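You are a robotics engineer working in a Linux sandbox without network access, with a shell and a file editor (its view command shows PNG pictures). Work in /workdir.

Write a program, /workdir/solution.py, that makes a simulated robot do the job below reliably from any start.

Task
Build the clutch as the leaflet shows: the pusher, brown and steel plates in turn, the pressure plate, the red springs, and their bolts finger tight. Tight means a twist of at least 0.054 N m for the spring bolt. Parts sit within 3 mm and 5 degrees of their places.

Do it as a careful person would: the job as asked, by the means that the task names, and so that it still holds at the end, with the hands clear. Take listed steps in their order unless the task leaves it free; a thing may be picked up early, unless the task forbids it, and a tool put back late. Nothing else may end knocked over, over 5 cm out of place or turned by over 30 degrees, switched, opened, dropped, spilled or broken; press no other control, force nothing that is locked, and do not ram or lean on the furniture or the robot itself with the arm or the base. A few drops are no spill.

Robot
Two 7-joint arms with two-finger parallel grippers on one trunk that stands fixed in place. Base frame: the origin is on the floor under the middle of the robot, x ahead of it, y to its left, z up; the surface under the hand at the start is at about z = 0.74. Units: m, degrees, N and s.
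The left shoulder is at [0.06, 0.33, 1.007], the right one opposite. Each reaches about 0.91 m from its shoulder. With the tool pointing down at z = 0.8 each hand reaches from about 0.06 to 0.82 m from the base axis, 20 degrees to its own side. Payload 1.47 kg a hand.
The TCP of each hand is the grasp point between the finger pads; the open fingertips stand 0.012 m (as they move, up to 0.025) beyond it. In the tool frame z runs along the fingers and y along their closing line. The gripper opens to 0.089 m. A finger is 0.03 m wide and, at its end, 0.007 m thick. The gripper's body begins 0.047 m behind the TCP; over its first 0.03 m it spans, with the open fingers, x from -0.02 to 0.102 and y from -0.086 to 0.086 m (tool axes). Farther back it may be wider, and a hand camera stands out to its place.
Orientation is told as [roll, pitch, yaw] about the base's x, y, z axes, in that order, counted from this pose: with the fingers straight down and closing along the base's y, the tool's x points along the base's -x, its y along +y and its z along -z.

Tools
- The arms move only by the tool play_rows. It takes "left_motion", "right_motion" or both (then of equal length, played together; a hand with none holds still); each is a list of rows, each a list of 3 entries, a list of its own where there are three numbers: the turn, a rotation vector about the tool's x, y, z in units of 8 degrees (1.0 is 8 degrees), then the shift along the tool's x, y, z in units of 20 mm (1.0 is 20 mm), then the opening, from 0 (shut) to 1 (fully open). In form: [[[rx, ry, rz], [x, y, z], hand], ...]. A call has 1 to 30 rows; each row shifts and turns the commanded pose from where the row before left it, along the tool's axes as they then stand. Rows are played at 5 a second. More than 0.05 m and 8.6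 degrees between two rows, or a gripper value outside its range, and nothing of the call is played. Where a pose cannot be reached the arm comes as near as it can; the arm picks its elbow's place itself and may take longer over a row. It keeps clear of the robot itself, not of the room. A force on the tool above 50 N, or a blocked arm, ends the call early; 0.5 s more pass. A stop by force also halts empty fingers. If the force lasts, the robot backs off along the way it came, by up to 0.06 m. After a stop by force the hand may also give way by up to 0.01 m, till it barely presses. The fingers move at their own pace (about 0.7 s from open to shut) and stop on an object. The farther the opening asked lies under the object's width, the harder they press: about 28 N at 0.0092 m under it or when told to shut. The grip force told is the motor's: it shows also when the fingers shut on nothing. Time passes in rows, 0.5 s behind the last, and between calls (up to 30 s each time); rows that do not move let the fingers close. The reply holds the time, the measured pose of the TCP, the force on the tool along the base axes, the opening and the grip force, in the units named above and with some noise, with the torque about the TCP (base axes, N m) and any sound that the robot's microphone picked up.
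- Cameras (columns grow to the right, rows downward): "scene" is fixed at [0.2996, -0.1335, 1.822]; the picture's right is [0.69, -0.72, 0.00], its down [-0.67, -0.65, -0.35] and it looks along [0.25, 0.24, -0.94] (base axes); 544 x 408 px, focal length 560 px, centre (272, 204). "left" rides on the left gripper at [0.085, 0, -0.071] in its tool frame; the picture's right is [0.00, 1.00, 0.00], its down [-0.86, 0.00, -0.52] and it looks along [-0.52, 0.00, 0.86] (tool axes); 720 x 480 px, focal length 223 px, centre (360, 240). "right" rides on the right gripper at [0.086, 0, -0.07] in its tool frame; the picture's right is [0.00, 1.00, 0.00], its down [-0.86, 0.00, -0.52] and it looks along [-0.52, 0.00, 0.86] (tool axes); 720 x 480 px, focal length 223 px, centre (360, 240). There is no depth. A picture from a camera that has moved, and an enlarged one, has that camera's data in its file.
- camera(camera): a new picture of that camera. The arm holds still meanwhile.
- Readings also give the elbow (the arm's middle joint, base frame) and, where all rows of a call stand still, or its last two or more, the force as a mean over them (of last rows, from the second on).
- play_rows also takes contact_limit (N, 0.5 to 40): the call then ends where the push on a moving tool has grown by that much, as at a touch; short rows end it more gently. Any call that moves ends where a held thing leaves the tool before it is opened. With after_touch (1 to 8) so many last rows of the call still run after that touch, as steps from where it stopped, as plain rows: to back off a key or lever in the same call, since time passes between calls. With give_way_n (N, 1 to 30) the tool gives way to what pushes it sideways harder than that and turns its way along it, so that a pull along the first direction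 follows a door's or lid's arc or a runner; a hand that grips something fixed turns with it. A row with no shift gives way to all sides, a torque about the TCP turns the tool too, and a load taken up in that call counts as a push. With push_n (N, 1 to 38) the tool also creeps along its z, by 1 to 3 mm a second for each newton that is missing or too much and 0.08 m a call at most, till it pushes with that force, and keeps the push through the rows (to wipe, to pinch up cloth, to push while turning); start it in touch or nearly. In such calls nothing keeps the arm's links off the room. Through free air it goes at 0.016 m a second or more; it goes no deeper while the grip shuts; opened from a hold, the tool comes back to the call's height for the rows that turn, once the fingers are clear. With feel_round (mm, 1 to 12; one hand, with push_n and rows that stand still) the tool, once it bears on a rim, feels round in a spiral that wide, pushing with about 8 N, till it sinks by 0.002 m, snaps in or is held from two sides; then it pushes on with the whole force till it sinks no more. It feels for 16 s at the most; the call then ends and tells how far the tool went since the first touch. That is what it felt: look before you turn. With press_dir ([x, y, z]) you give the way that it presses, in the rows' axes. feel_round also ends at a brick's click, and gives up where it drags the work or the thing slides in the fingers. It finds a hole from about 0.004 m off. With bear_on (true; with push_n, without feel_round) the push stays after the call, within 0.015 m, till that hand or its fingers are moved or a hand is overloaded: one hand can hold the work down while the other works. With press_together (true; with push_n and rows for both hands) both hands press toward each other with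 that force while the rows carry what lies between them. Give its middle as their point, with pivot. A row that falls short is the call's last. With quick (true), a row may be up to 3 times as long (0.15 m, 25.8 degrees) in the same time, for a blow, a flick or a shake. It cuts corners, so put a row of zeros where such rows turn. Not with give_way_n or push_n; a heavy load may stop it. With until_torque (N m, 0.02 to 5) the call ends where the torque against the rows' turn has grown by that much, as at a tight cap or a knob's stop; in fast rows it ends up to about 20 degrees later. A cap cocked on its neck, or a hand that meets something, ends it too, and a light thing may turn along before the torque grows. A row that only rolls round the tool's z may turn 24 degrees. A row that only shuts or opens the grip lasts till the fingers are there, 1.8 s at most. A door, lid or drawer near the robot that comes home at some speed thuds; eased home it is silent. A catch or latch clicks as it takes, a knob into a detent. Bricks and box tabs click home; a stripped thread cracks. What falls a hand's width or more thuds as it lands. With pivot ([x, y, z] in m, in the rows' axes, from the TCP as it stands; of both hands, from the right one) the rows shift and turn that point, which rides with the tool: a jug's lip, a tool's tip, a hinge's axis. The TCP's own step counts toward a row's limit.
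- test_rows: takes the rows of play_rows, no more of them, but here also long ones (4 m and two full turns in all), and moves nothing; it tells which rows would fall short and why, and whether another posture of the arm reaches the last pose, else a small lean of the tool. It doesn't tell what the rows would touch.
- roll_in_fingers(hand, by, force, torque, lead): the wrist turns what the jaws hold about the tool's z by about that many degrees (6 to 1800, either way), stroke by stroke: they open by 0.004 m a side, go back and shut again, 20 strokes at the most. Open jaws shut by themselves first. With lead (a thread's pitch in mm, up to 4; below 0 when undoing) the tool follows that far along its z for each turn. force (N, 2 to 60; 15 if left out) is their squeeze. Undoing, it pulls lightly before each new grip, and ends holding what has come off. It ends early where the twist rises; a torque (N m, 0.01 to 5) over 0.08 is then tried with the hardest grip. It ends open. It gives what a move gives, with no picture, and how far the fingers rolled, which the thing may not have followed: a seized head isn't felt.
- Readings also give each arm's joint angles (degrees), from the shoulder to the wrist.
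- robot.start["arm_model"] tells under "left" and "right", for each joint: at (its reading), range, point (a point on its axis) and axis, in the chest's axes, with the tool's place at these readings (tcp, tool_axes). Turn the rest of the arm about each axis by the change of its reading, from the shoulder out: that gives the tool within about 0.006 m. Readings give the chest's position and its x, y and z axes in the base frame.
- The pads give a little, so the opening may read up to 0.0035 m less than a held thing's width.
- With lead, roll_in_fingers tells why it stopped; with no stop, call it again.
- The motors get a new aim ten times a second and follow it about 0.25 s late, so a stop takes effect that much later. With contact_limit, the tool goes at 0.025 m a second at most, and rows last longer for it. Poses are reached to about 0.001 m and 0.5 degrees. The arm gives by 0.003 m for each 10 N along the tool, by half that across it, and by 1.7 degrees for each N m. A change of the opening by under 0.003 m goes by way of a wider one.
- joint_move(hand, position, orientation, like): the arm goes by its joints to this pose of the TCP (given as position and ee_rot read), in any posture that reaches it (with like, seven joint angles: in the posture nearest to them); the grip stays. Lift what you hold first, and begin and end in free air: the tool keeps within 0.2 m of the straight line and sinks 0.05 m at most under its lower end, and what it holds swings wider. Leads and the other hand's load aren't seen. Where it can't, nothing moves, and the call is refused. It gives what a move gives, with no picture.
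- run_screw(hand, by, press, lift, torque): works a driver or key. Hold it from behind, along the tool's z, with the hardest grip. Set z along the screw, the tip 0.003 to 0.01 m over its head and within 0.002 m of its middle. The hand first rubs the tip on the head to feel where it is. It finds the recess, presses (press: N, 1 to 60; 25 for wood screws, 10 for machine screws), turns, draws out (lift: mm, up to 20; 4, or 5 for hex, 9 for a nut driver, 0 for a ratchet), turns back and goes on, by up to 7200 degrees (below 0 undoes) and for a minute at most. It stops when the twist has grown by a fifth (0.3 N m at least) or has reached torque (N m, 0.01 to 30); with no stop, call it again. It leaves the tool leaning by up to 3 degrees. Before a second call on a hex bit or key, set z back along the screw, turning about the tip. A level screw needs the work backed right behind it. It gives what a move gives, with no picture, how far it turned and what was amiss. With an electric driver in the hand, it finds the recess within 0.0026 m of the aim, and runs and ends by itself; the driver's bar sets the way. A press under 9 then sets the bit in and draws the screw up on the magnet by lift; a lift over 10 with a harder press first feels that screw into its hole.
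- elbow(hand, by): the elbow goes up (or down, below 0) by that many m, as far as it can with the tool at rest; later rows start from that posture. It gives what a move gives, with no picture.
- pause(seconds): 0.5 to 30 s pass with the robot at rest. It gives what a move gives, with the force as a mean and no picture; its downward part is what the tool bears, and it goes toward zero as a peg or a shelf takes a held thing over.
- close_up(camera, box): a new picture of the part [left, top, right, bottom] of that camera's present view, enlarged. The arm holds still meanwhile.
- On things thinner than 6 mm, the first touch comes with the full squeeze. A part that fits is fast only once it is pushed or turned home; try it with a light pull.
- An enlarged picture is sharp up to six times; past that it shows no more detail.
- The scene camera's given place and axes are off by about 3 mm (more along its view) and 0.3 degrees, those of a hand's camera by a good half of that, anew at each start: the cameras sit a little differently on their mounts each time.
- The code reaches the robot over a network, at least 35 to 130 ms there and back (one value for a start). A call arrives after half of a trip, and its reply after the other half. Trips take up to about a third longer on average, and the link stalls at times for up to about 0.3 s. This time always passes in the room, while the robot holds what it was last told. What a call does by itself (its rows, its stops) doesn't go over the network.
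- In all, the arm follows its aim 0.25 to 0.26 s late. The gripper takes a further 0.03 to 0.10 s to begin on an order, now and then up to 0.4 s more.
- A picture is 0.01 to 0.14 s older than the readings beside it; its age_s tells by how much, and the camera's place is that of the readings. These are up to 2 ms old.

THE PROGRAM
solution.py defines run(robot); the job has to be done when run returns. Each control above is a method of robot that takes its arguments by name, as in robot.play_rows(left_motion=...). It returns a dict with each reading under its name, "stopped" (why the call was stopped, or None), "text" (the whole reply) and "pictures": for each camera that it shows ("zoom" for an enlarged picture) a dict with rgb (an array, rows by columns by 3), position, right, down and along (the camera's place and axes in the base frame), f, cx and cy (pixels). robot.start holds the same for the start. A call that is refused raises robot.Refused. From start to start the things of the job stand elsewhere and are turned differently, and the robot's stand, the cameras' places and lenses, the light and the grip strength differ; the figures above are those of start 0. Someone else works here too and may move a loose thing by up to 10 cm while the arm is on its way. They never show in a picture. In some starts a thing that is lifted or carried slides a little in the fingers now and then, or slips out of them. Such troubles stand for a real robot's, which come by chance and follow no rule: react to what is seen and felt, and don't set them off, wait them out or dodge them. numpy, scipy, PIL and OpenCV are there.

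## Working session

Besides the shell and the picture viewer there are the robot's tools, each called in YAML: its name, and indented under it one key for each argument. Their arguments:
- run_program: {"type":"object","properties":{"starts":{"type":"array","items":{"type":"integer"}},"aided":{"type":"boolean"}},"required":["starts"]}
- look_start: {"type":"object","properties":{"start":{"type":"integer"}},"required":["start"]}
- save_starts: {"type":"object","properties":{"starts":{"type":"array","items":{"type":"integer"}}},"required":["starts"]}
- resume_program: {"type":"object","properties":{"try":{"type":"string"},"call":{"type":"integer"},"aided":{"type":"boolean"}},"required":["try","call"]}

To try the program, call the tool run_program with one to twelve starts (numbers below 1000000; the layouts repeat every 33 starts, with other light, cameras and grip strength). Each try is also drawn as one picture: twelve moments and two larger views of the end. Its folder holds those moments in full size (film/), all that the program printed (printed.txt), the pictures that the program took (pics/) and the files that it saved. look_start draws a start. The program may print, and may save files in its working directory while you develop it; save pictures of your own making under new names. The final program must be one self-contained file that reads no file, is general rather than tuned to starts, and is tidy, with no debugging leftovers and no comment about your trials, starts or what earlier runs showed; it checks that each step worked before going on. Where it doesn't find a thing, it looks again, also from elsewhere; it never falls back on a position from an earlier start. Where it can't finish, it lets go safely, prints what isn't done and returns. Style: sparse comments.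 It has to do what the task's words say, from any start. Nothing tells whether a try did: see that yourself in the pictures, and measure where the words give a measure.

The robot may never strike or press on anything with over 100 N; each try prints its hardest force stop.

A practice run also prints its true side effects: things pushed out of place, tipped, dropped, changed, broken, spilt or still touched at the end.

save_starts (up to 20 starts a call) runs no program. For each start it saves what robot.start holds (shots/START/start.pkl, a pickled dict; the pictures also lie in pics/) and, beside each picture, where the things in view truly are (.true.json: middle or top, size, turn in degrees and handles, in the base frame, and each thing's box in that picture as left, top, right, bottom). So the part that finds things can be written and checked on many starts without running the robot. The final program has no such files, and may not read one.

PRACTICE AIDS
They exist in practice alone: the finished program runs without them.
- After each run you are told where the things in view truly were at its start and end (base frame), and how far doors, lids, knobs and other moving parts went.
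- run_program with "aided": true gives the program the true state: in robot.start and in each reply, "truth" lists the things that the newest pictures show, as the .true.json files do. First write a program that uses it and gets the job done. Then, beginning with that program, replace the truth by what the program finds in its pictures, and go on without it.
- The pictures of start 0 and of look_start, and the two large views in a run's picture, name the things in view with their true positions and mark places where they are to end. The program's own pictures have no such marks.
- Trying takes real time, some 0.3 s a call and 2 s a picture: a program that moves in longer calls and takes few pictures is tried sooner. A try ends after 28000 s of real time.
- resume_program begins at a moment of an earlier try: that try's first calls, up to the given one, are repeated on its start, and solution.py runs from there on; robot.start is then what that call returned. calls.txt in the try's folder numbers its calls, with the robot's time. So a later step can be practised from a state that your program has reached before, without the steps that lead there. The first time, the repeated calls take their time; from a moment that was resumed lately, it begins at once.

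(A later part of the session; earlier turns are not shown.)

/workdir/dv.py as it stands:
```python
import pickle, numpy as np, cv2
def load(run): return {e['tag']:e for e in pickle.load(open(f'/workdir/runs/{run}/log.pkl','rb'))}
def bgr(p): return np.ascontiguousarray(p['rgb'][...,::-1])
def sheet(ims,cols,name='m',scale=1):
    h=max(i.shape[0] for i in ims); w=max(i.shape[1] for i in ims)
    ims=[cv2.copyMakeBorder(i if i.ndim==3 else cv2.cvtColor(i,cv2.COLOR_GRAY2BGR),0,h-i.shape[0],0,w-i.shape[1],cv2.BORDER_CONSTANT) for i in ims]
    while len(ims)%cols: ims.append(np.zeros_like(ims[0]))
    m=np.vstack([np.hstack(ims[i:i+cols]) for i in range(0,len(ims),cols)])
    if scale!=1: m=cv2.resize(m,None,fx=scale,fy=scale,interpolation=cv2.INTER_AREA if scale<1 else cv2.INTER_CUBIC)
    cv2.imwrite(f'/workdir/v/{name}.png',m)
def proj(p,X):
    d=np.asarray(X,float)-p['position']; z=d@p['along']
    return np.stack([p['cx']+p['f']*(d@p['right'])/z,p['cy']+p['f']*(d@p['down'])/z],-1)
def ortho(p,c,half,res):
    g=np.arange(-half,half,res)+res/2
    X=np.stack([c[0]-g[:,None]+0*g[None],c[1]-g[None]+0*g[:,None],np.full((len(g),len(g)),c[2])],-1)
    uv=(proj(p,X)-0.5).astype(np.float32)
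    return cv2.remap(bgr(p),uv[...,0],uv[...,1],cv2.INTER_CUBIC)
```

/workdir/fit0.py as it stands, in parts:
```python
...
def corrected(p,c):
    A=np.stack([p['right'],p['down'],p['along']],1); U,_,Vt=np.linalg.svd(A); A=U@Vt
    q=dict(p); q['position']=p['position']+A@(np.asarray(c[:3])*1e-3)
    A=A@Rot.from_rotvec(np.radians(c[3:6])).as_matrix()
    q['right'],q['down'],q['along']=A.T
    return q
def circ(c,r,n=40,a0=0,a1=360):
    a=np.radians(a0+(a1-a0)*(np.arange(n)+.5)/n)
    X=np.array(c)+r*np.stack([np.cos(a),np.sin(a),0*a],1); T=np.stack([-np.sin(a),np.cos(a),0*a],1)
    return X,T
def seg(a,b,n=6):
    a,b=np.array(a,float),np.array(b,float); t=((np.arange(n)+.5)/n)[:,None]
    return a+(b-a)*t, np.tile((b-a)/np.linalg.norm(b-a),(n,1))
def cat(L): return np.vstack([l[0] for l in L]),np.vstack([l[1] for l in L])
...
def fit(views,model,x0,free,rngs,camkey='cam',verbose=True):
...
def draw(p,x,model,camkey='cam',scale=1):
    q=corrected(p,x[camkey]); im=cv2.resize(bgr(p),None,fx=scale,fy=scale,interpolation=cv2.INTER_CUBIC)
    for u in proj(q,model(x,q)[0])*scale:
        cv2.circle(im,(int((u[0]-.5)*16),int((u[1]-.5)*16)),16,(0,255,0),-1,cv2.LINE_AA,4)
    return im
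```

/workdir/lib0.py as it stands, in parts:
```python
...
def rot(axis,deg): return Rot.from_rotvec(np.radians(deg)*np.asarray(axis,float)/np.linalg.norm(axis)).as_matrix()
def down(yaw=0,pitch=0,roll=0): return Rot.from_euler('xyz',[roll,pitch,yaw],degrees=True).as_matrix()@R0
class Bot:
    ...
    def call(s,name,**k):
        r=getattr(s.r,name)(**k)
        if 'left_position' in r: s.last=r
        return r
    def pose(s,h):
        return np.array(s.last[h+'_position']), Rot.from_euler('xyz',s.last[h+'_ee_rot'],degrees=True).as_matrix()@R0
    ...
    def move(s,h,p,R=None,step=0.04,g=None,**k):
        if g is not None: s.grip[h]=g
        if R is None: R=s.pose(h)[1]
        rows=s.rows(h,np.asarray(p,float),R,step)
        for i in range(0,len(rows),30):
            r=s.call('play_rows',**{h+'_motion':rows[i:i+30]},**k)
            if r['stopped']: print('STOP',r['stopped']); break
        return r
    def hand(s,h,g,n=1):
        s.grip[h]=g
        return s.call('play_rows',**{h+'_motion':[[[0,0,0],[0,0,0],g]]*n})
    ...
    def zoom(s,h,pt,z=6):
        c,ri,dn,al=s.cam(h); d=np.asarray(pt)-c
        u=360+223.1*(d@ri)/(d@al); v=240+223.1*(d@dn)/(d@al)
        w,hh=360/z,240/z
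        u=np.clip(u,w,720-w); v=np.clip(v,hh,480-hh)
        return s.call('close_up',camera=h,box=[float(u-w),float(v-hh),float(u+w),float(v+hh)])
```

View /workdir/v/m.png

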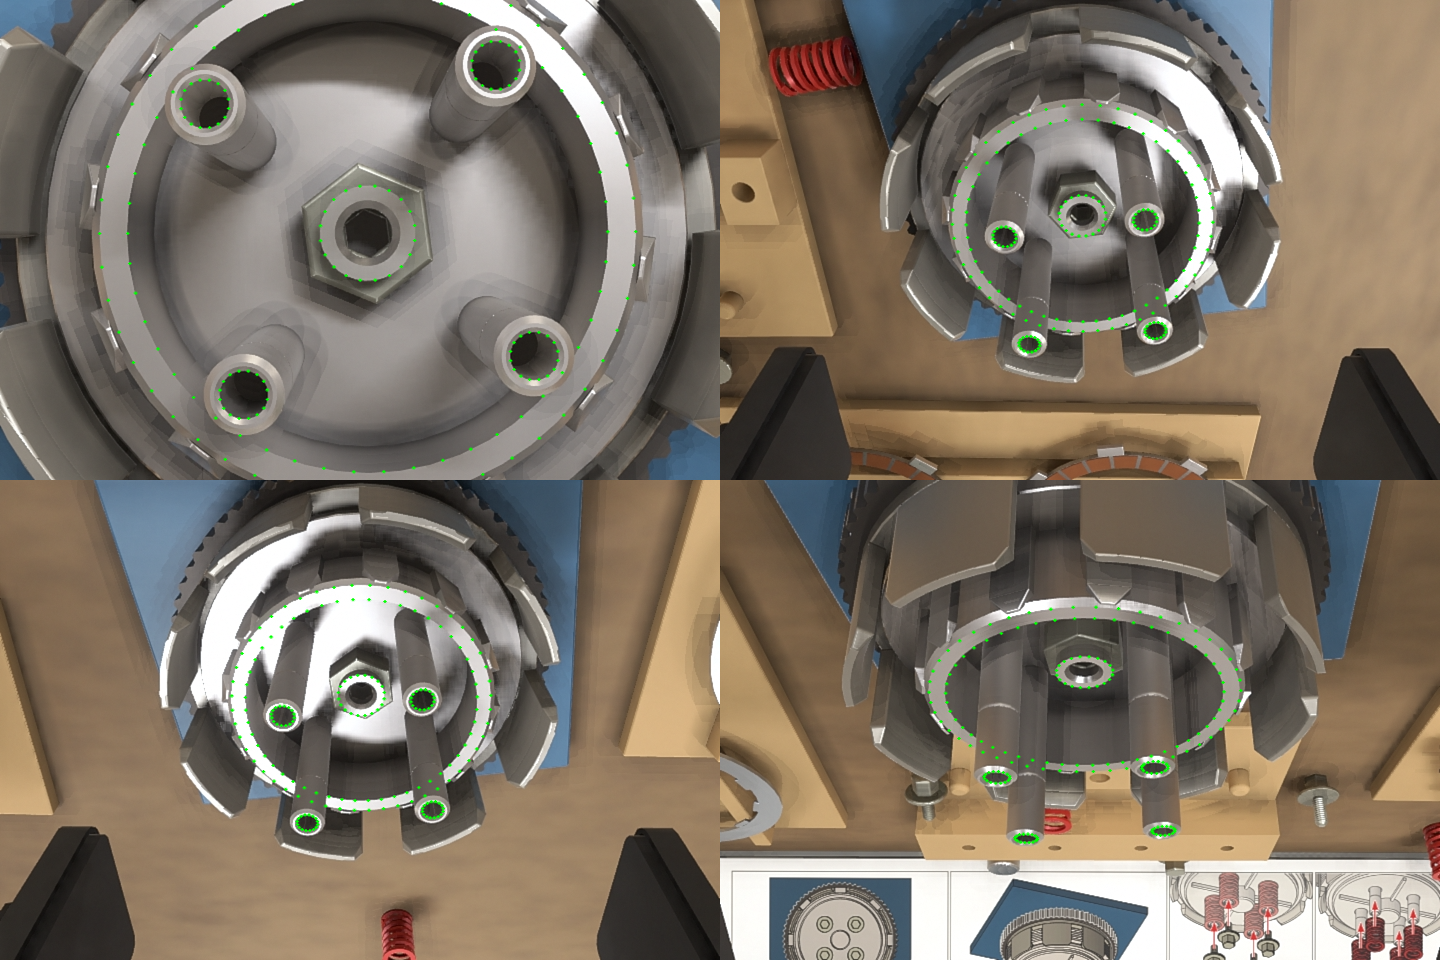

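```bash
cd /workdir; cat > m2.py <<'E'
from fit0 import *
L=load('005_start1'); x1=pickle.load(open('x1.pkl','rb'))
def pol(x,r,a,z,t=0):
    a=np.radians(a+x['yaw']); return np.array([x['x']+r*np.cos(a)-t*np.sin(a),x['y']+r*np.sin(a)+t*np.cos(a),z])
V=[L[k]['pic'] for k in ['b_top_far','b_top','b_0','b_90','b_top90','b_180','b_0b','b_low','b_low2']]
def model(x,q):
    c=np.array([x['x'],x['y']]); out=[]
    ca=np.degrees(np.arctan2(*(q['position'][1::-1]*1000-c[::-1])))-x['yaw']
    for k in range(8):
        a=45*k+x['so']
        out+=[circ([*c,x['zw']],x['rwo'],8,x['yaw']+a+12,x['yaw']+a+33)]
        out+=[circ([*c,x['zwi']],x['rwi'],8,x['yaw']+a+12,x['yaw']+a+33)]
    X,T=cat(out); return X/1000,T
x=dict(x1); x.update(so=0,zw=808,rwo=60,zwi=805,rwi=56)
def grid(p,X,T,col=(0,255,0)): pass
q=corrected(L['b_low2']['pic'],x1['cam']); im=cv2.resize(bgr(q),None,fx=2,fy=2,interpolation=cv2.INTER_CUBIC)
def mark(im,q,P,col,s=2):
    u=proj(q,np.array(P)/1000)*s; cv2.circle(im,(int(u[0]),int(u[1])),2,col,-1)
for z in range(770,811,5):
    for t in (-7,7): mark(im,q,pol(x,59.6,-90,z,t),(0,255,0))
q2=corrected(L['b_top']['pic'],x1['cam'])
o=ortho(q2,np.array([x['x'],x['y'],805])/1000,0.07,0.00014)
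for r in (40,44,55,60):
    for a in np.arange(0,360,3.):
        P=pol(x,r,a,0); cv2.circle(o,(int(500-(P[1]-x['y'])/.14),int(500-(P[0]-x['x'])/.14)),1,(0,255,0) if a%15 else (0,0,255),-1)
sheet([o,im[:700,200:1200]],2)
E
python3 m2.py
```

```text
(no output)
```

View /workdir/v/m.png

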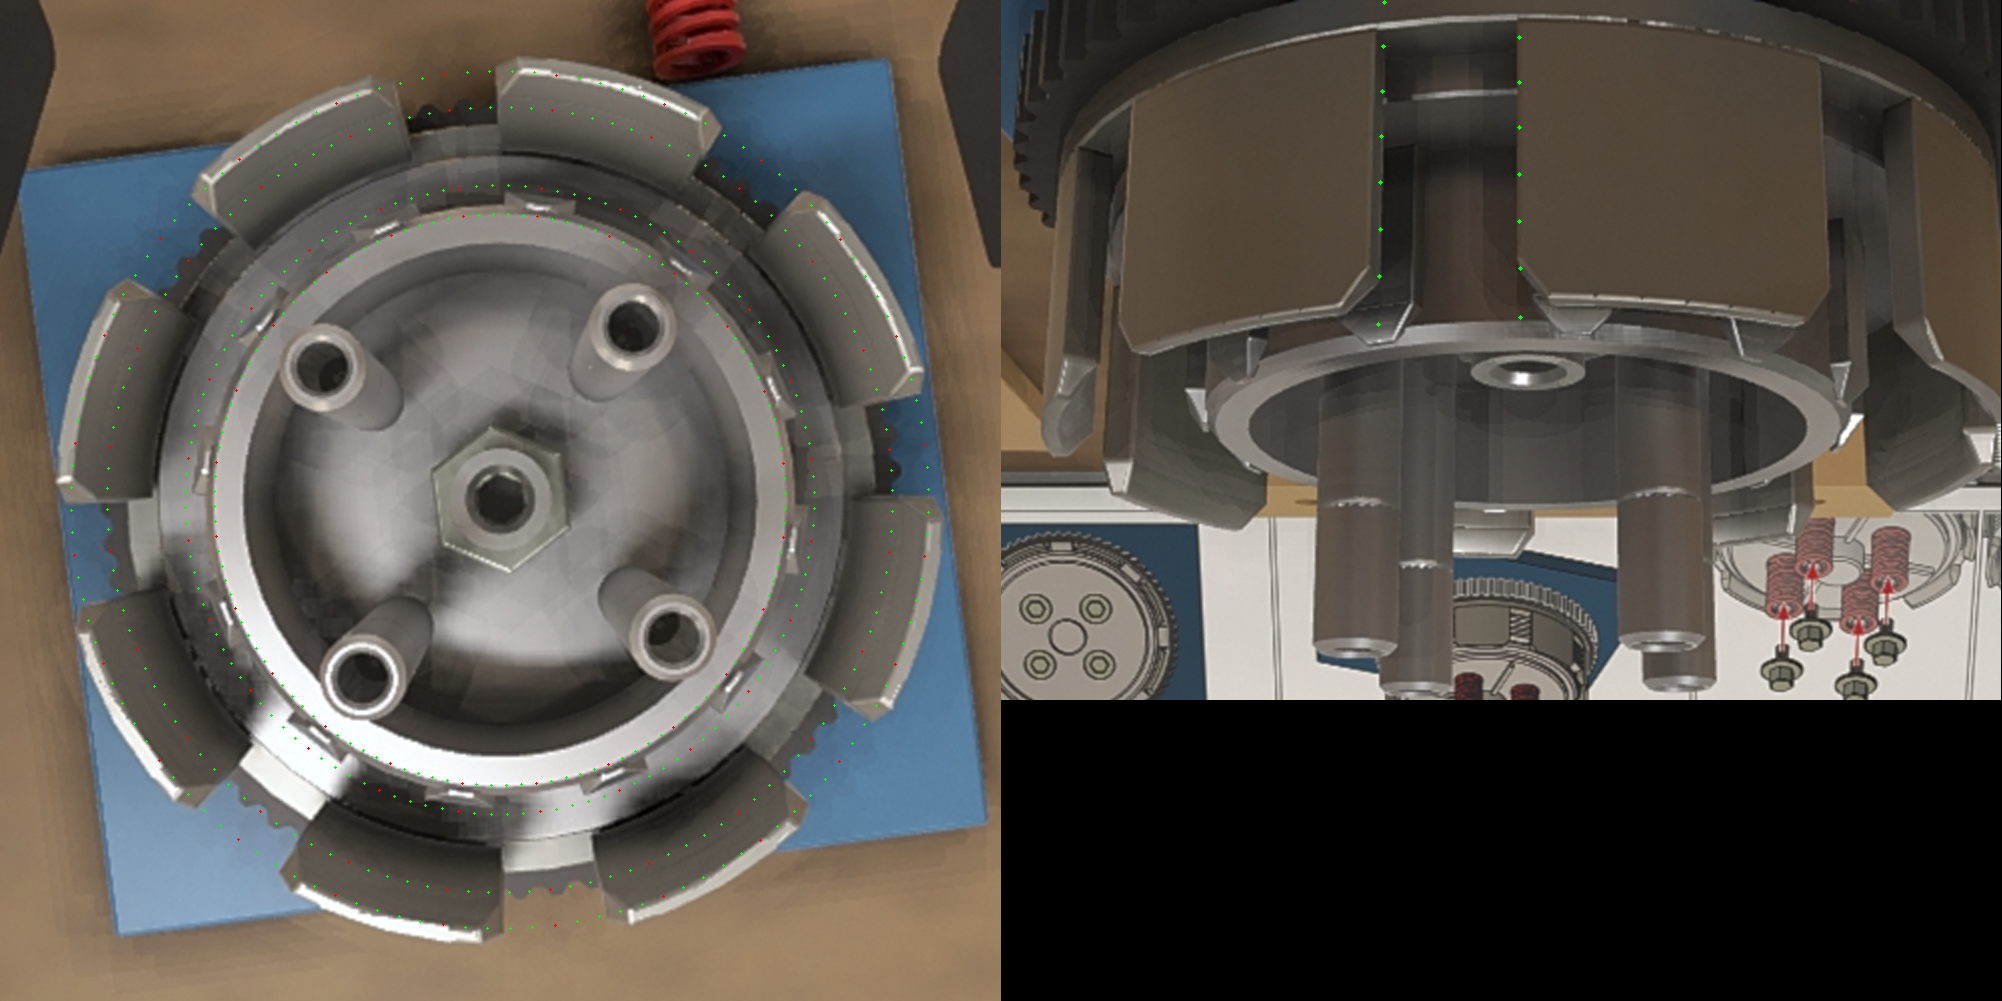

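```bash
cd /workdir; cat > m3.py <<'E'
from fit0 import *
L=load('005_start1'); x1=pickle.load(open('x1.pkl','rb'))
def pol(x,r,a,z,t=0):
    a=np.radians(a+x['yaw']); return np.array([x['x']+r*np.cos(a)-t*np.sin(a),x['y']+r*np.sin(a)+t*np.cos(a),z])
def fric(x,q):
    c=[x['x'],x['y'],x['z']]; out=[circ(c,x['ri'],64)]
    for k in range(8):
        a=45*k
        out+=[circ(c,x['ro'],6,x['yaw']+a+10,x['yaw']+a+35),seg(pol(x,x['rt'],a,x['z']-.5,-5),pol(x,x['rt'],a,x['z']-.5,5),4)]
        for s in (-1,1): out+=[seg(pol(x,55.5,a,x['z']-.5,s*x['w']/2),pol(x,59.5,a,x['z']-.5,s*x['w']/2),3)]
    X,T=cat(out); return X/1000,T
x=dict(x=495,y=263,z=763,yaw=-82,ri=45,ro=54.5,rt=60.5,w=12.5,cam=x1['cam'])
V=[L['f_top']['pic']]
x=fit(V,fric,x,['x','y','yaw'],[10,6]); x=fit(V,fric,x,['x','y','yaw','ri','ro','rt','w'],[4,3,2]); ims=[draw(V[0],x,fric)]
def steel(x,q):
    c=[x['x'],x['y'],x['z']]; out=[circ(c,x['ro'],64)]
    for k in range(12):
        a=30*k
        out+=[circ(c,x['ri'],4,x['yaw']+a+8,x['yaw']+a+22),seg(pol(x,x['rt'],a,x['z'],-3.5),pol(x,x['rt'],a,x['z'],3.5),4)]
        for s in (-1,1): out+=[seg(pol(x,42.5,a,x['z'],s*x['w']/2),pol(x,44,a,x['z'],s*x['w']/2),2)]
    X,T=cat(out); return X/1000,T
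x=dict(x=526,y=-131,z=762,yaw=-84,ri=45,ro=54.5,rt=42,w=9,cam=np.zeros(6))
V=[L['s_top']['pic']]
x=fit(V,steel,x,['x','y','yaw'],[10,6]); x=fit(V,steel,x,['x','y','yaw','ri','ro','rt','w'],[4,3,2]); ims+=[draw(V[0],x,steel)]
def press(x,q):
    c=[x['x'],x['y']]; out=[circ([*c,x['z']],x['r1'],64),circ([*c,x['zk']],x['rk'],24)]
    for k in range(4): out+=[circ(pol(x,25.46,45+90*k,x['z']),x['rh'],14)]
    X,T=cat(out); return X/1000,T
x=dict(x=664,y=-273,z=771,yaw=-81,r1=48,rh=6,zk=783,rk=10,cam=np.zeros(6))
V=[L[k]['pic'] for k in ('p_obl','p_low','p_top')]
x=fit(V,press,x,['x','y','yaw','z','zk'],[10,6]); x=fit(V,press,x,['x','y','yaw','z','r1','rh','zk','rk'],[6,4,3,2]); ims+=[draw(V[0],x,press),draw(V[1],x,press)]
sheet(ims,2)
E
python3 m3.py
```

```text
med 0.99 {'x': 495.7, 'y': 263.18, 'yaw': -82.92}
med 0.16 {'x': 495.51, 'y': 263.28, 'yaw': -82.91, 'ri': 44.54, 'ro': 54.55, 'rt': 60.15, 'w': 12.68}
med 0.88 {'x': 526.96, 'y': -130.62, 'yaw': -83.86}
med 0.14 {'x': 527.04, 'y': -130.63, 'yaw': -83.86, 'ri': 44.35, 'ro': 54.1, 'rt': 41.96, 'w': 9.05}
med 0.85 {'x': 663.68, 'y': -272.48, 'yaw': -81.29, 'z': 770.23, 'zk': 783.63}
med 0.04 {'x': 663.84, 'y': -272.43, 'yaw': -80.99, 'z': 769.67, 'r1': 48.25, 'rh': 5.01, 'zk': 783.27, 'rk': 10.69}
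```

View /workdir/v/m.png

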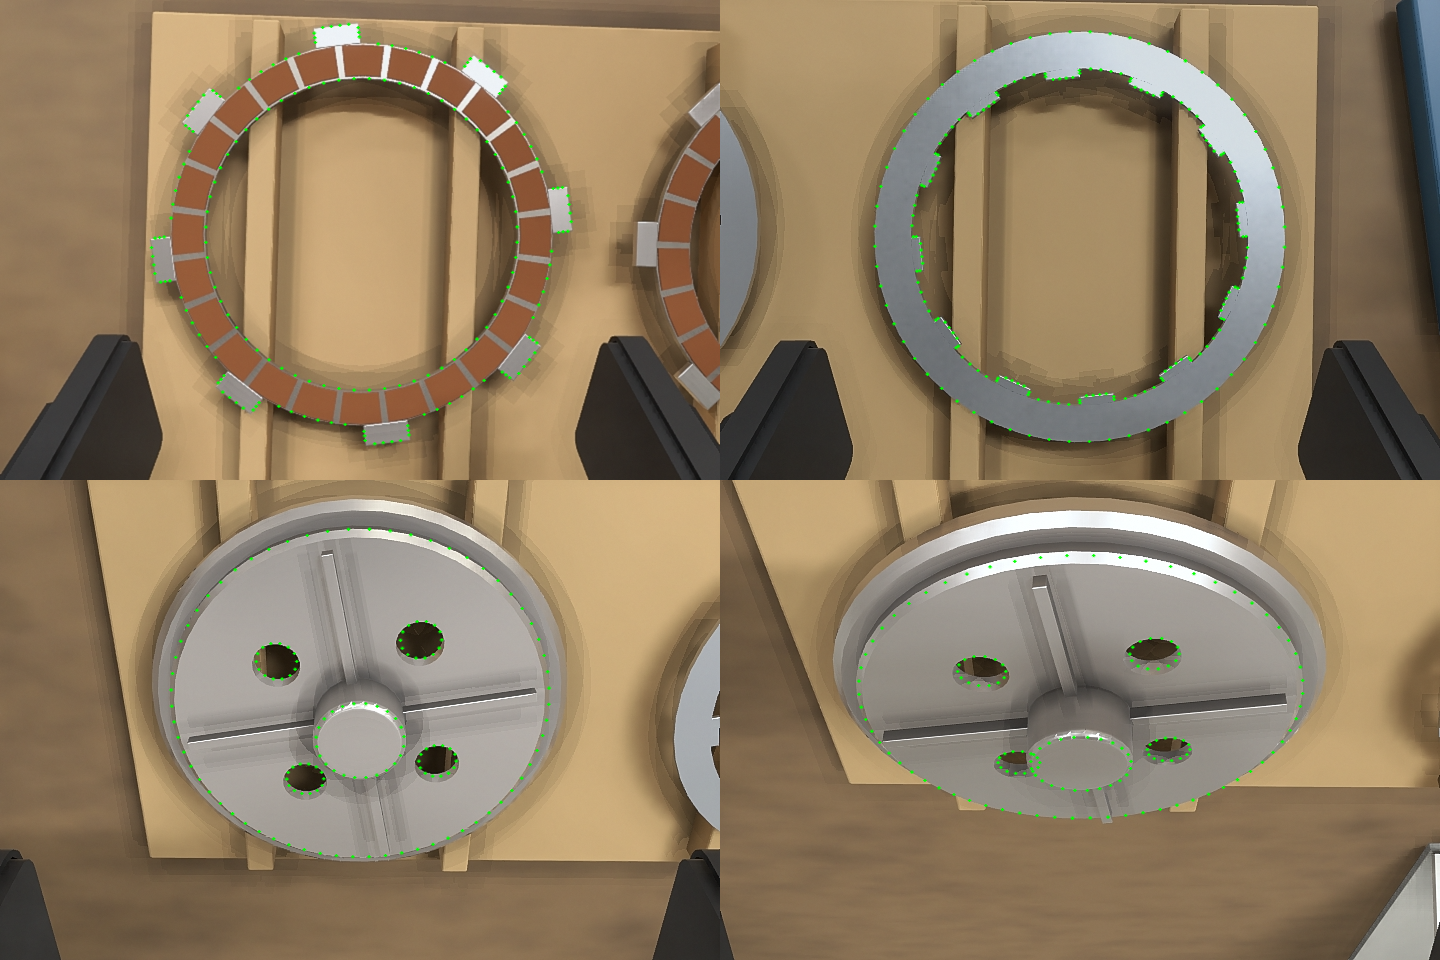

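```bash
cd /workdir; cat > exp.py <<'E'
import pickle,os
def run(robot):
    b=Bot(robot); log=[]
    def shot(h,pt,z,tag):
        r=b.zoom(h,pt,z) if z>1 else b.call('camera',camera=h)
        p=r['pictures'].get('zoom') or r['pictures'][h]
        log.append(dict(tag=tag,hand=h,pic=p,pose=b.pose(h),other=b.pose('left'),width=b.last['left_grip_width']))
    b.move('right',[0.40,-0.35,1.05],down())
    b.move('left',[0.5,0.1,0.92],down())
    p0=b.pose('left')[0]; tot=np.zeros(3); R=down()
    def rel(d,n=1,z=0):
        nonlocal tot
        d=np.array(d)/1000; tot=tot+d
        r=b.call('play_rows',left_motion=[[[0,0,0],[float(x) for x in R.T@d/0.02/n],1.0]]*n+[[[0,0,0],[0,0,0],1.0]]*z)
        print(np.round(d*1000,1),n,z,'err',np.round((b.pose('left')[0]-p0-tot)*1000,1),r['left_ee_rot'],r['left_joint angles'][:3])
    for i in range(3):
        rel([100,0,0],3); rel([0,100,0],3); rel([-100,-100,0],4)
    rel([0,0,0],5)
    for i in range(2): rel([0,0,-20],4,2)
    for i in range(2): rel([0,0,20],4,2)
    for d in ([1,0,0],[1,0,0],[-1,0,0],[-1,0,0],[0,1,0],[0,1,0],[0,-1,0],[0,-1,0],[.3,0,0],[.3,0,0],[.3,0,0],[0,0,-1],[0,0,1]): rel(d,1,1)
    print('servo')
    for tgt in ([0.55,0.2,0.9],[0.5,0.05,0.88]):
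        for i in range(5):
            b.move('left',tgt,down(20)); print(np.round((b.pose('left')[0]-tgt)*1000,1),b.last['left_ee_rot'])
    b.move('left',[0.40,0.15,0.88],down(0),g=0.2)
    b.move('left',[0.40,0.15,0.775],down(0))
    for lim in (2,4):
        r=b.move('left',[0.40,0.15,0.755],down(0),step=0.002,contact_limit=lim); print(r['text'].split('\n')[0:3],r['left_position'],r['left_wrist_force'],r['left_grip_width'])
        r=b.call('pause',seconds=1); print(r['left_position'],r['left_wrist_force'],r['left_torque'])
        b.move('left',[0.40,0.15,0.775],down(0))
    b.move('left',[0.45,0.12,0.95],down(0))
    for yaw in (0,90):
        b.move('left',[0.45,0.12,0.95],down(yaw))
        R=down(90)@rot([0,1,0],-58.85)
        al=R@np.array([-0.5173,0,0.8558]); T=np.array([0.45,0.12,0.97])
        b.move('right',T-0.25*al-R@np.array([0.086,0,-0.07]),R)
        shot('right',T,3,f'g{yaw}'); shot('right',T-[0,0,0.03],6,f'z{yaw}')
    pickle.dump(log,open('log.pkl','wb'))
E
cat lib0.py exp.py > solution.py
```

```text
(no output)
```

run_program:
  starts: [1]

```text
start 1: the program ran to its end; ended at 70 s after 56 calls; force stops 0; side effects: none; picture: runs/006_start1/film.png
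truly, at the start (base frame, m): clutch basket middle [0.517, 0.053, 0.788], turned -82.0 degrees; friction plate middle [0.498, 0.403, 0.761], turned -91.0 degrees; friction plate middle [0.495, 0.263, 0.761], turned -82.0 degrees; friction plate middle [0.638, 0.399, 0.761], turned -105.0 degrees; friction plate middle [0.635, 0.259, 0.761], turned -86.0 degrees; steel plate middle [0.526, -0.131, 0.761], turned -84.0 degrees; steel plate middle [0.524, -0.271, 0.761], turned -95.0 degrees; steel plate middle [0.666, -0.133, 0.761], turned -79.0 degrees; pressure plate middle [0.664, -0.273, 0.771], turned -81.0 degrees; clutch pusher middle [0.759, 0.012, 0.751], turned -16.0 degrees; clutch spring middle [0.751, 0.241, 0.753], turned 60.0 degrees; clutch spring middle [0.346, 0.033, 0.753], turned 77.0 degrees; clutch spring middle [0.672, 0.04, 0.761], turned 90.0 degrees; clutch spring middle [0.612, 0.019, 0.748], turned 99.0 degrees; spring bolt middle [0.693, 0.162, 0.752], turned -106.0 degrees; spring bolt middle [0.772, 0.325, 0.752], turned -54.0 degrees
truly, at the end (base frame, m): clutch basket middle [0.517, 0.053, 0.788], turned -82.0 degrees; friction plate middle [0.498, 0.403, 0.761], turned -91.0 degrees; friction plate middle [0.495, 0.263, 0.761], turned -82.0 degrees; friction plate middle [0.638, 0.399, 0.761], turned -105.0 degrees; friction plate middle [0.635, 0.259, 0.761], turned -86.0 degrees; steel plate middle [0.526, -0.131, 0.761], turned -84.0 degrees; steel plate middle [0.524, -0.271, 0.761], turned -95.0 degrees; steel plate middle [0.666, -0.133, 0.761], turned -79.0 degrees; pressure plate middle [0.664, -0.273, 0.771], turned -81.0 degrees; clutch pusher middle [0.759, 0.012, 0.751], turned -16.0 degrees; clutch spring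 middle [0.751, 0.241, 0.753], turned 60.0 degrees; clutch spring middle [0.346, 0.033, 0.753], turned 77.0 degrees; clutch spring middle [0.672, 0.04, 0.761], turned 90.0 degrees; clutch spring middle [0.612, 0.019, 0.748], turned 99.0 degrees; spring bolt middle [0.693, 0.162, 0.752], turned -106.0 degrees; spring bolt middle [0.772, 0.325, 0.752], turned -54.0 degrees
] [0.1, -0.1, 0.2] [138.0, -31.8, -99.9]
[0. 0. 0.] 5 0 err [-2.2  0.8 -0.6] [0.0, -0.1, 0.1] [137.8, -31.9, -99.9]
[  0.   0. -20.] 4 2 err [-2.6  2.4  1.4] [0.0, 0.0, 0.1] [138.8, -33.0, -101.8]
[  0.   0. -20.] 4 2 err [-2.8  2.5  2.1] [0.0, 0.0, 0.1] [140.3, -34.4, -104.1]
[ 0.  0. 20.] 4 2 err [-4.1  1.7  1.4] [0.0, -0.1, 0.1] [138.5, -33.3, -101.3]
[ 0.  0. 20.] 4 2 err [-4.1  1.9  0.8] [0.0, -0.1, 0.1] [137.1, -31.6, -99.2]
[1. 0. 0.] 1 1 err [-3.8  2.5  1. ] [0.0, 0.0, 0.1] [137.2, -31.7, -99.5]
[1. 0. 0.] 1 1 err [-3.9  2.1  0.7] [0.0, 0.0, 0.1] [137.6, -31.8, -99.7]
[-1.  0.  0.] 1 1 err [-3.7  2.1  1.8] [0.0, 0.0, 0.1] [137.2, -31.6, -99.3]
[-1.  0.  0.] 1 1 err [-3.7  2.7  1.9] [0.0, -0.1, 0.1] [136.9, -31.5, -99.1]
[0. 1. 0.] 1 1 err [-3.7  1.7  1.8] [0.0, 0.0, 0.1] [136.9, -31.6, -99.1]
[0. 1. 0.] 1 1 err [-4.3  2.   1.8] [0.0, 0.0, 0.1] [136.4, -31.5, -98.8]
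[ 0. -1.  0.] 1 1 err [-4.7  1.8  1.7] [0.0, 0.0, 0.1] [136.6, -31.5, -98.8]
[ 0. -1.  0.] 1 1 err [-5.4  1.3  2. ] [0.0, -0.1, 0.1] [136.9, -31.5, -98.9]
[0.3 0.  0. ] 1 1 err [-4.3  1.6  1.8] [0.0, 0.0, 0.1] [137.0, -31.6, -99.1]
[0.3 0.  0. ] 1 1 err [-4.6  1.7  1.8] [0.0, 0.0, 0.1] [137.0, -31.6, -99.1]
[0.3 0.  0. ] 1 1 err [-4.4  2.7  1.9] [0.0, 0.0, 0.1] [136.9, -31.6, -99.1]
[ 0.  0. -1.] 1 1 err [-3.9  2.4  1.9] [0.0, 0.0, 0.1] [137.2, -31.8, -99.3]
[0. 0. 1.] 1 1 err [-3.9  2.4  1.7] [0.0, -0.1, 0.1] [137.1, -31.7, -99.2]
servo
[-0.4  0.3  0.4] [0.0, 0.1, 19.8]
[ 0.2 -0.1  0.1] [0.1, 0.1, 19.8]
[ 0.3  0.8 -1.3] [-0.2, -0.2, 20.4]
[ 0.8 -1.8  1.5] [0.1, 0.1, 19.9]
[-0.4 -0.1 -0.5] [0.1, 0.2, 19.9]
[ 1.5 -3.6  0.5] [0.1, -0.2, 20.1]
[-0.3  1.1 -0.7] [0.0, -0.2, 20.0]
[-0.1  0.4 -0.5] [-0.3, 0.2, 20.1]
[0.3 1.  0.6] [0.0, -0.2, 20.1]
[-0.2  0.  -0.3] [0.0, -0.2, 20.1]
STOP stopped in row 6 (left hand): the force on the tool changed by as much as was asked; the commanded pose now lies on the row's line, as far along as the tool got
['t: 54.5', 'left_position: [0.4007, 0.151, 0.7654]', 'left_ee_rot: [-0.2, 0.3, -0.1]'] [0.4007, 0.151, 0.7654] [0.3, -0.2, 0.8] 0.0175
[0.4006, 0.151, 0.7654] [0.0, -0.3, 0.3] [-0.03, 0.02, 0.03]
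STOP stopped in row 7 (left hand): the force on the tool changed by as much as was asked; the commanded pose now lies on the row's line, as far along as the tool got
['t: 58.8', 'left_position: [0.4009, 0.1505, 0.7655]', 'left_ee_rot: [0.1, -0.3, -0.1]'] [0.4009, 0.1505, 0.7655] [-0.1, -0.3, 1.2] 0.0175
[0.4008, 0.1505, 0.7655] [0.4, 0.6, 0.3] [0.01, 0.0, 0.0]
```

```bash
cd /workdir; head -10 runs/006_start1/printed.txt; python3 - <<'E'
from dv import *
L=load('006_start1')
sheet([bgr(L[k]['pic']) for k in ['g0','z0','g90','z90']],2)
E
```

```text
[100.   0.   0.] 3 0 err [ 0.8 -1.8  2.1] [0.0, 0.2, 0.1] [156.0, -46.3, -112.0]
[  0. 100.   0.] 3 0 err [-2.4  1.6  4.3] [0.0, -0.1, 0.1] [138.1, -41.1, -107.8]
[-100. -100.    0.] 4 0 err [-4.5  3.2  3.3] [0.1, -0.1, 0.2] [136.2, -33.0, -97.6]
[100.   0.   0.] 3 0 err [-4.6  6.3  2. ] [0.0, -0.1, 0.1] [153.7, -44.7, -111.6]
[  0. 100.   0.] 3 0 err [-2.5  4.7  3.5] [0.0, 0.0, 0.1] [137.5, -41.1, -107.7]
[-100. -100.    0.] 4 0 err [-2.7  2.4  0.5] [0.0, 0.0, 0.1] [137.1, -32.7, -98.9]
[100.   0.   0.] 3 0 err [-2.8 -0.7  2.3] [0.0, -0.1, 0.1] [155.5, -44.8, -112.7]
[  0. 100.   0.] 3 0 err [-3.4 -0.   2.5] [0.0, 0.0, 0.1] [138.9, -39.8, -109.4]
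[-100. -100.    0.] 4 0 err [-2.7  0.3 -0.7] [0.1, -0.1, 0.2] [138.0, -31.8, -99.9]
[0. 0. 0.] 5 0 err [-2.2  0.8 -0.6] [0.0, -0.1, 0.1] [137.8, -31.9, -99.9]
```

View /workdir/v/m.png

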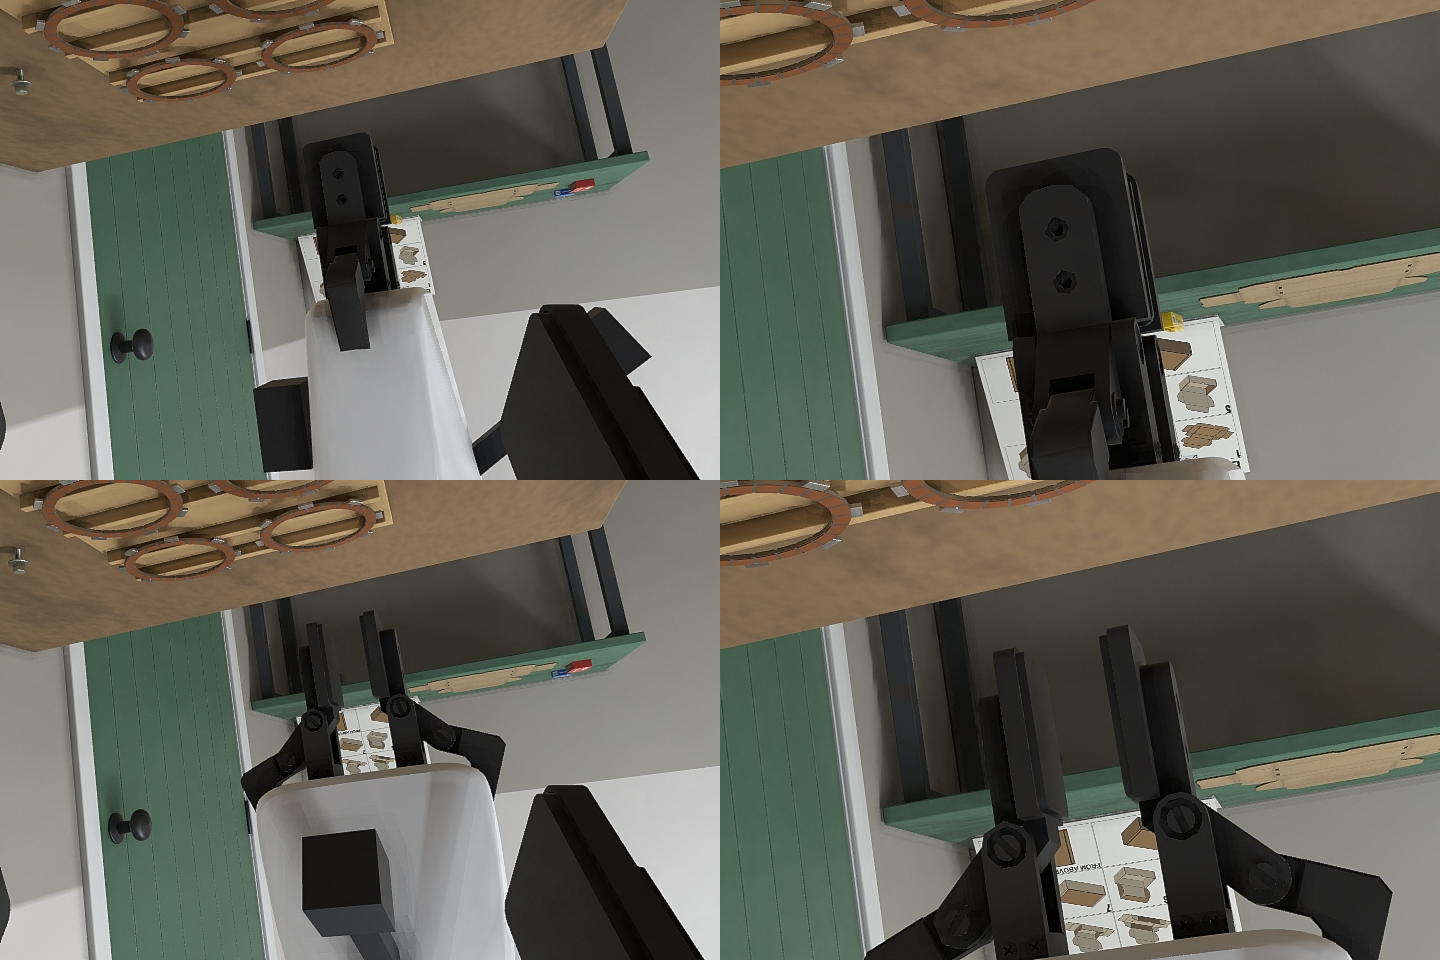

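```bash
cd /workdir; python3 - <<'E'
from dv import *
L=load('006_start1')
def rect(e,plane,off,half=0.06,zr=(-0.16,0.035),res=0.00025):
    p,R=e['other']; a=np.arange(-half,half,res); z=np.arange(zr[0],zr[1],res)
    A,Z=np.meshgrid(a,z)
    T=np.stack([A,0*A+off,Z],-1) if plane=='xz' else np.stack([0*A+off,A,Z],-1)
    uv=(proj(e['pic'],T@R.T+p)-.5).astype(np.float32)
    im=cv2.remap(bgr(e['pic']),uv[...,0],uv[...,1],cv2.INTER_CUBIC); im=(255*(im/255.)**.55).astype(np.uint8)
    for v in np.arange(-0.2,0.2,0.01):
        for w in np.arange(-0.2,0.2,0.01):
            cv2.circle(im,(int(round((v+half)/res)),int(round((w-zr[0])/res))),1,(0,255,0) if abs(v)>1e-6 and abs(w)>1e-6 else (0,0,255),-1)
    print(np.round(R.T@(e['pic']['position']-p),3),e['width'])
    return im
sheet([rect(L['g0'],'xz',-0.02,0.08),rect(L['g90'],'yz',0.012,0.08),rect(L['z90'],'yz',0.015,0.04,(-0.06,0.035),0.000125)],3)
E
cat > exp.py <<'E'
def run(robot):
    b=Bot(robot)
    b.move('right',[0.40,-0.35,1.05],down())
    b.move('left',[0.5,0.1,0.92],down())
    R=down()
    def rel(d,n=1,z=0,**k):
        d=np.array(d)/1000; p0=b.pose('left')[0]
        r=b.call('play_rows',left_motion=[[[0,0,0],[float(x) for x in R.T@d/0.02/n],1.0]]*n+[[[0,0,0],[0,0,0],1.0]]*z,**k)
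        return (b.pose('left')[0]-p0-d)*1000
    rng=np.random.default_rng(0)
    def stat(name,f,n=12):
        t=b.last['t']; E=np.array([f() for i in range(n)])
        print(name,'rms',np.round(np.sqrt((E**2).mean(0)),2),'cum',np.round(np.cumsum(E,0).std(0),2),'dt',round((b.last['t']-t)/n,2))
    u=lambda s:(lambda v:v/np.linalg.norm(v)*s)(rng.normal(size=3))
    stat('zero',lambda:rel([0,0,0]))
    stat('0.02',lambda:rel(u(.02)))
    stat('0.2',lambda:rel(u(.2)))
    stat('0.5',lambda:rel(u(.5)))
    stat('1',lambda:rel(u(1)))
    stat('1 n5',lambda:rel(u(1),5))
    stat('1 z4',lambda:rel(u(1),1,4))
    stat('1 cl',lambda:rel(u(1),1,0,contact_limit=10))
    stat('1 n5 cl',lambda:rel(u(1),5,0,contact_limit=10))
    stat('1 gw',lambda:rel(u(1),1,0,give_way_n=20))
    stat('5',lambda:rel(u(5),2))
    stat('5 n10',lambda:rel(u(5),10))
    stat('5 cl',lambda:rel(u(5),2,contact_limit=10))
E
cat lib0.py exp.py > solution.py
```

```text
[ 0.045 -0.313 -0.051] 0.0175
[ 0.312  0.042 -0.051] 0.0175
[ 0.312  0.042 -0.051] 0.0175
```

View /workdir/v/m.png

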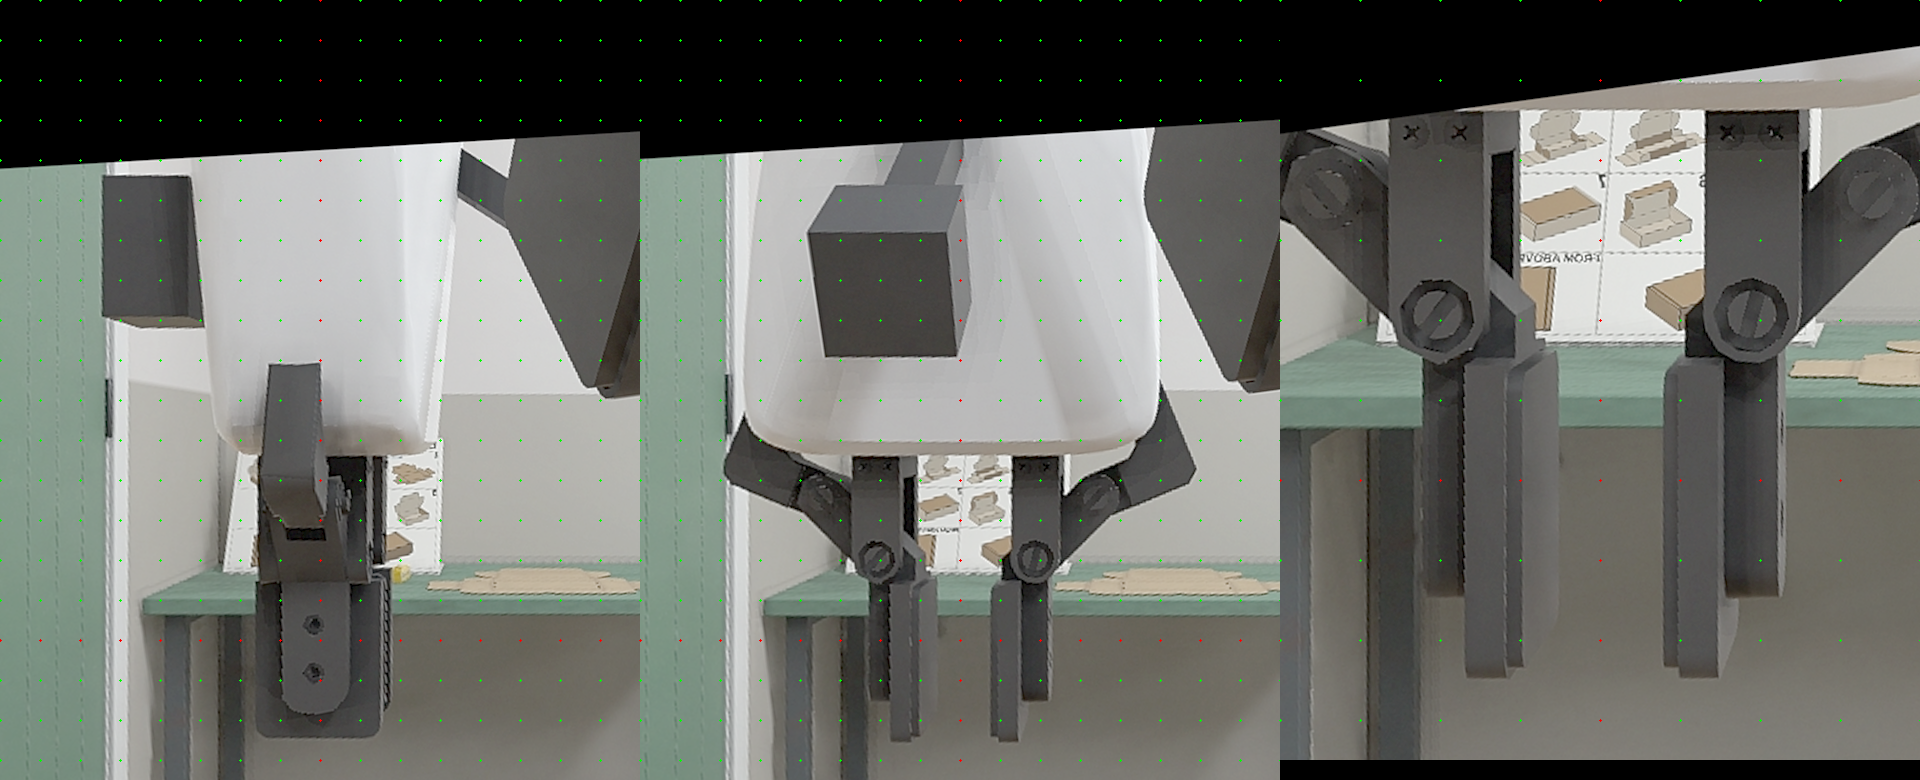

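run_program:
  starts: [1]

```text
start 1: the program ran to its end; ended at 178 s after 158 calls; force stops 0; side effects: none; picture: runs/007_start1/film.png
truly, at the start (base frame, m): clutch basket middle [0.517, 0.053, 0.788], turned -82.0 degrees; friction plate middle [0.498, 0.403, 0.761], turned -91.0 degrees; friction plate middle [0.495, 0.263, 0.761], turned -82.0 degrees; friction plate middle [0.638, 0.399, 0.761], turned -105.0 degrees; friction plate middle [0.635, 0.259, 0.761], turned -86.0 degrees; steel plate middle [0.526, -0.131, 0.761], turned -84.0 degrees; steel plate middle [0.524, -0.271, 0.761], turned -95.0 degrees; steel plate middle [0.666, -0.133, 0.761], turned -79.0 degrees; pressure plate middle [0.664, -0.273, 0.771], turned -81.0 degrees; clutch pusher middle [0.759, 0.012, 0.751], turned -16.0 degrees; clutch spring middle [0.751, 0.241, 0.753], turned 60.0 degrees; clutch spring middle [0.346, 0.033, 0.753], turned 77.0 degrees; clutch spring middle [0.672, 0.04, 0.761], turned 90.0 degrees; clutch spring middle [0.612, 0.019, 0.748], turned 99.0 degrees; spring bolt middle [0.693, 0.162, 0.752], turned -106.0 degrees; spring bolt middle [0.772, 0.325, 0.752], turned -54.0 degrees
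truly, at the end (base frame, m): clutch basket middle [0.517, 0.053, 0.788], turned -82.0 degrees; friction plate middle [0.498, 0.403, 0.761], turned -91.0 degrees; friction plate middle [0.495, 0.263, 0.761], turned -82.0 degrees; friction plate middle [0.638, 0.399, 0.761], turned -105.0 degrees; friction plate middle [0.635, 0.259, 0.761], turned -86.0 degrees; steel plate middle [0.526, -0.131, 0.761], turned -84.0 degrees; steel plate middle [0.524, -0.271, 0.761], turned -95.0 degrees; steel plate middle [0.666, -0.133, 0.761], turned -79.0 degrees; pressure plate middle [0.664, -0.273, 0.771], turned -81.0 degrees; clutch pusher middle [0.759, 0.012, 0.751], turned -16.0 degrees; clutch spring middle [0.751, 0.241, 0.753], turned 60.0 degrees; clutch spring middle [0.346, 0.033, 0.753], turned 77.0 degrees; clutch spring middle [0.672, 0.04, 0.761], turned 90.0 degrees; clutch spring middle [0.612, 0.019, 0.748], turned 99.0 degrees; spring bolt middle [0.693, 0.162, 0.752], turned -106.0 degrees; spring bolt middle [0.772, 0.325, 0.752], turned -54.0 degrees
zero rms [0.14 0.12 0.06] cum [0.   0.03 0.05] dt 0.77
0.02 rms [0.01 0.01 0.01] cum [0.01 0.01 0.01] dt 0.76
0.2 rms [0.46 0.39 0.53] cum [0.46 0.53 0.38] dt 0.77
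0.5 rms [0.45 0.66 0.38] cum [0.36 0.39 0.22] dt 0.76
1 rms [0.31 0.57 0.57] cum [0.35 0.34 0.45] dt 0.77
1 n5 rms [0.7  0.61 0.69] cum [0.48 0.37 0.57] dt 1.56
1 z4 rms [0.39 0.51 0.59] cum [0.34 0.5  0.73] dt 1.57
1 cl rms [0.53 0.57 0.45] cum [0.33 0.48 0.51] dt 0.76
1 n5 cl rms [0.48 0.69 0.78] cum [0.35 0.39 0.58] dt 1.57
1 gw rms [0.43 0.39 0.55] cum [0.3  0.22 0.36] dt 0.76
5 rms [0.49 0.52 0.48] cum [0.54 0.46 0.4 ] dt 0.97
5 n10 rms [1.03 0.95 0.97] cum [0.62 0.55 0.7 ] dt 2.56
5 cl rms [0.47 1.05 0.5 ] cum [0.5  0.78 0.48] dt 0.97
```

```bash
cd /workdir; cat >> lib0.py <<'E'
    def servo(s,h,p,R,tol=0.00035,n=15):
        for i in range(n):
            q,Q=s.pose(h); e=q-p
            if np.hypot(*e[:2])<tol and abs(e[2])<2*tol and Rot.from_matrix(Q.T@R).magnitude()<np.radians(.35): break
            s.move(h,p,R)
        return i
    def width(s,h,w,n=1): return s.hand(h,min(1,w/0.089),n)
E
sed -i "s/if r\['stopped'\]: print('STOP',r\['stopped'\]); break/if r['stopped']: break/" lib0.py
cat > exp.py <<'E'
def run(robot):
    b=Bot(robot)
    b.move('right',[0.40,-0.35,1.05],down())
    B=np.array([0.5178,0.0535]); Y=-82.6+90
    b.move('left',[*B,0.92],down())
    r=robot.test_rows(left_motion=[[[0,0,20],[0,0,0],1],[[0,0,0],[-30,0,0],1]]); print({k:v for k,v in r.items()})
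    for w in (0.0135,0.018,0.022):
      b.width('left',w)
      for a in (0,8,13,20,30,45):
        R=down(Y+a)
        b.move('left',[*B,0.866],R); k=b.servo('left',np.array([*B,0.866]),R)
        r=b.move('left',[*B,0.826],R,step=0.004,contact_limit=3)
        print(w,a,k,'tip',round(r['left_position'][2]-0.0254,4),np.round((b.pose('left')[0][:2]-B)*1000,1),r['left_wrist_force'],r['left_grip_width'],bool(r['stopped']))
        b.move('left',[*B,0.866],R,step=0.01)
    b.move('left',[*B,0.9],down())
    for d in (0.04,0.08,0.12,0.16):
        o=[]
        for ax in (0,1,2):
            p0,R=b.pose('left'); v=np.zeros(3); v[ax]=d/20
            b.call('play_rows',left_motion=[[[0,0,0],list(map(float,v)),b.grip['left']]]*10)
            o.append(np.round(R.T@(b.pose('left')[0]-p0)*1000,1))
        print(d,*o)
E
cat lib0.py exp.py > solution.py
```

```text
(no output)
```

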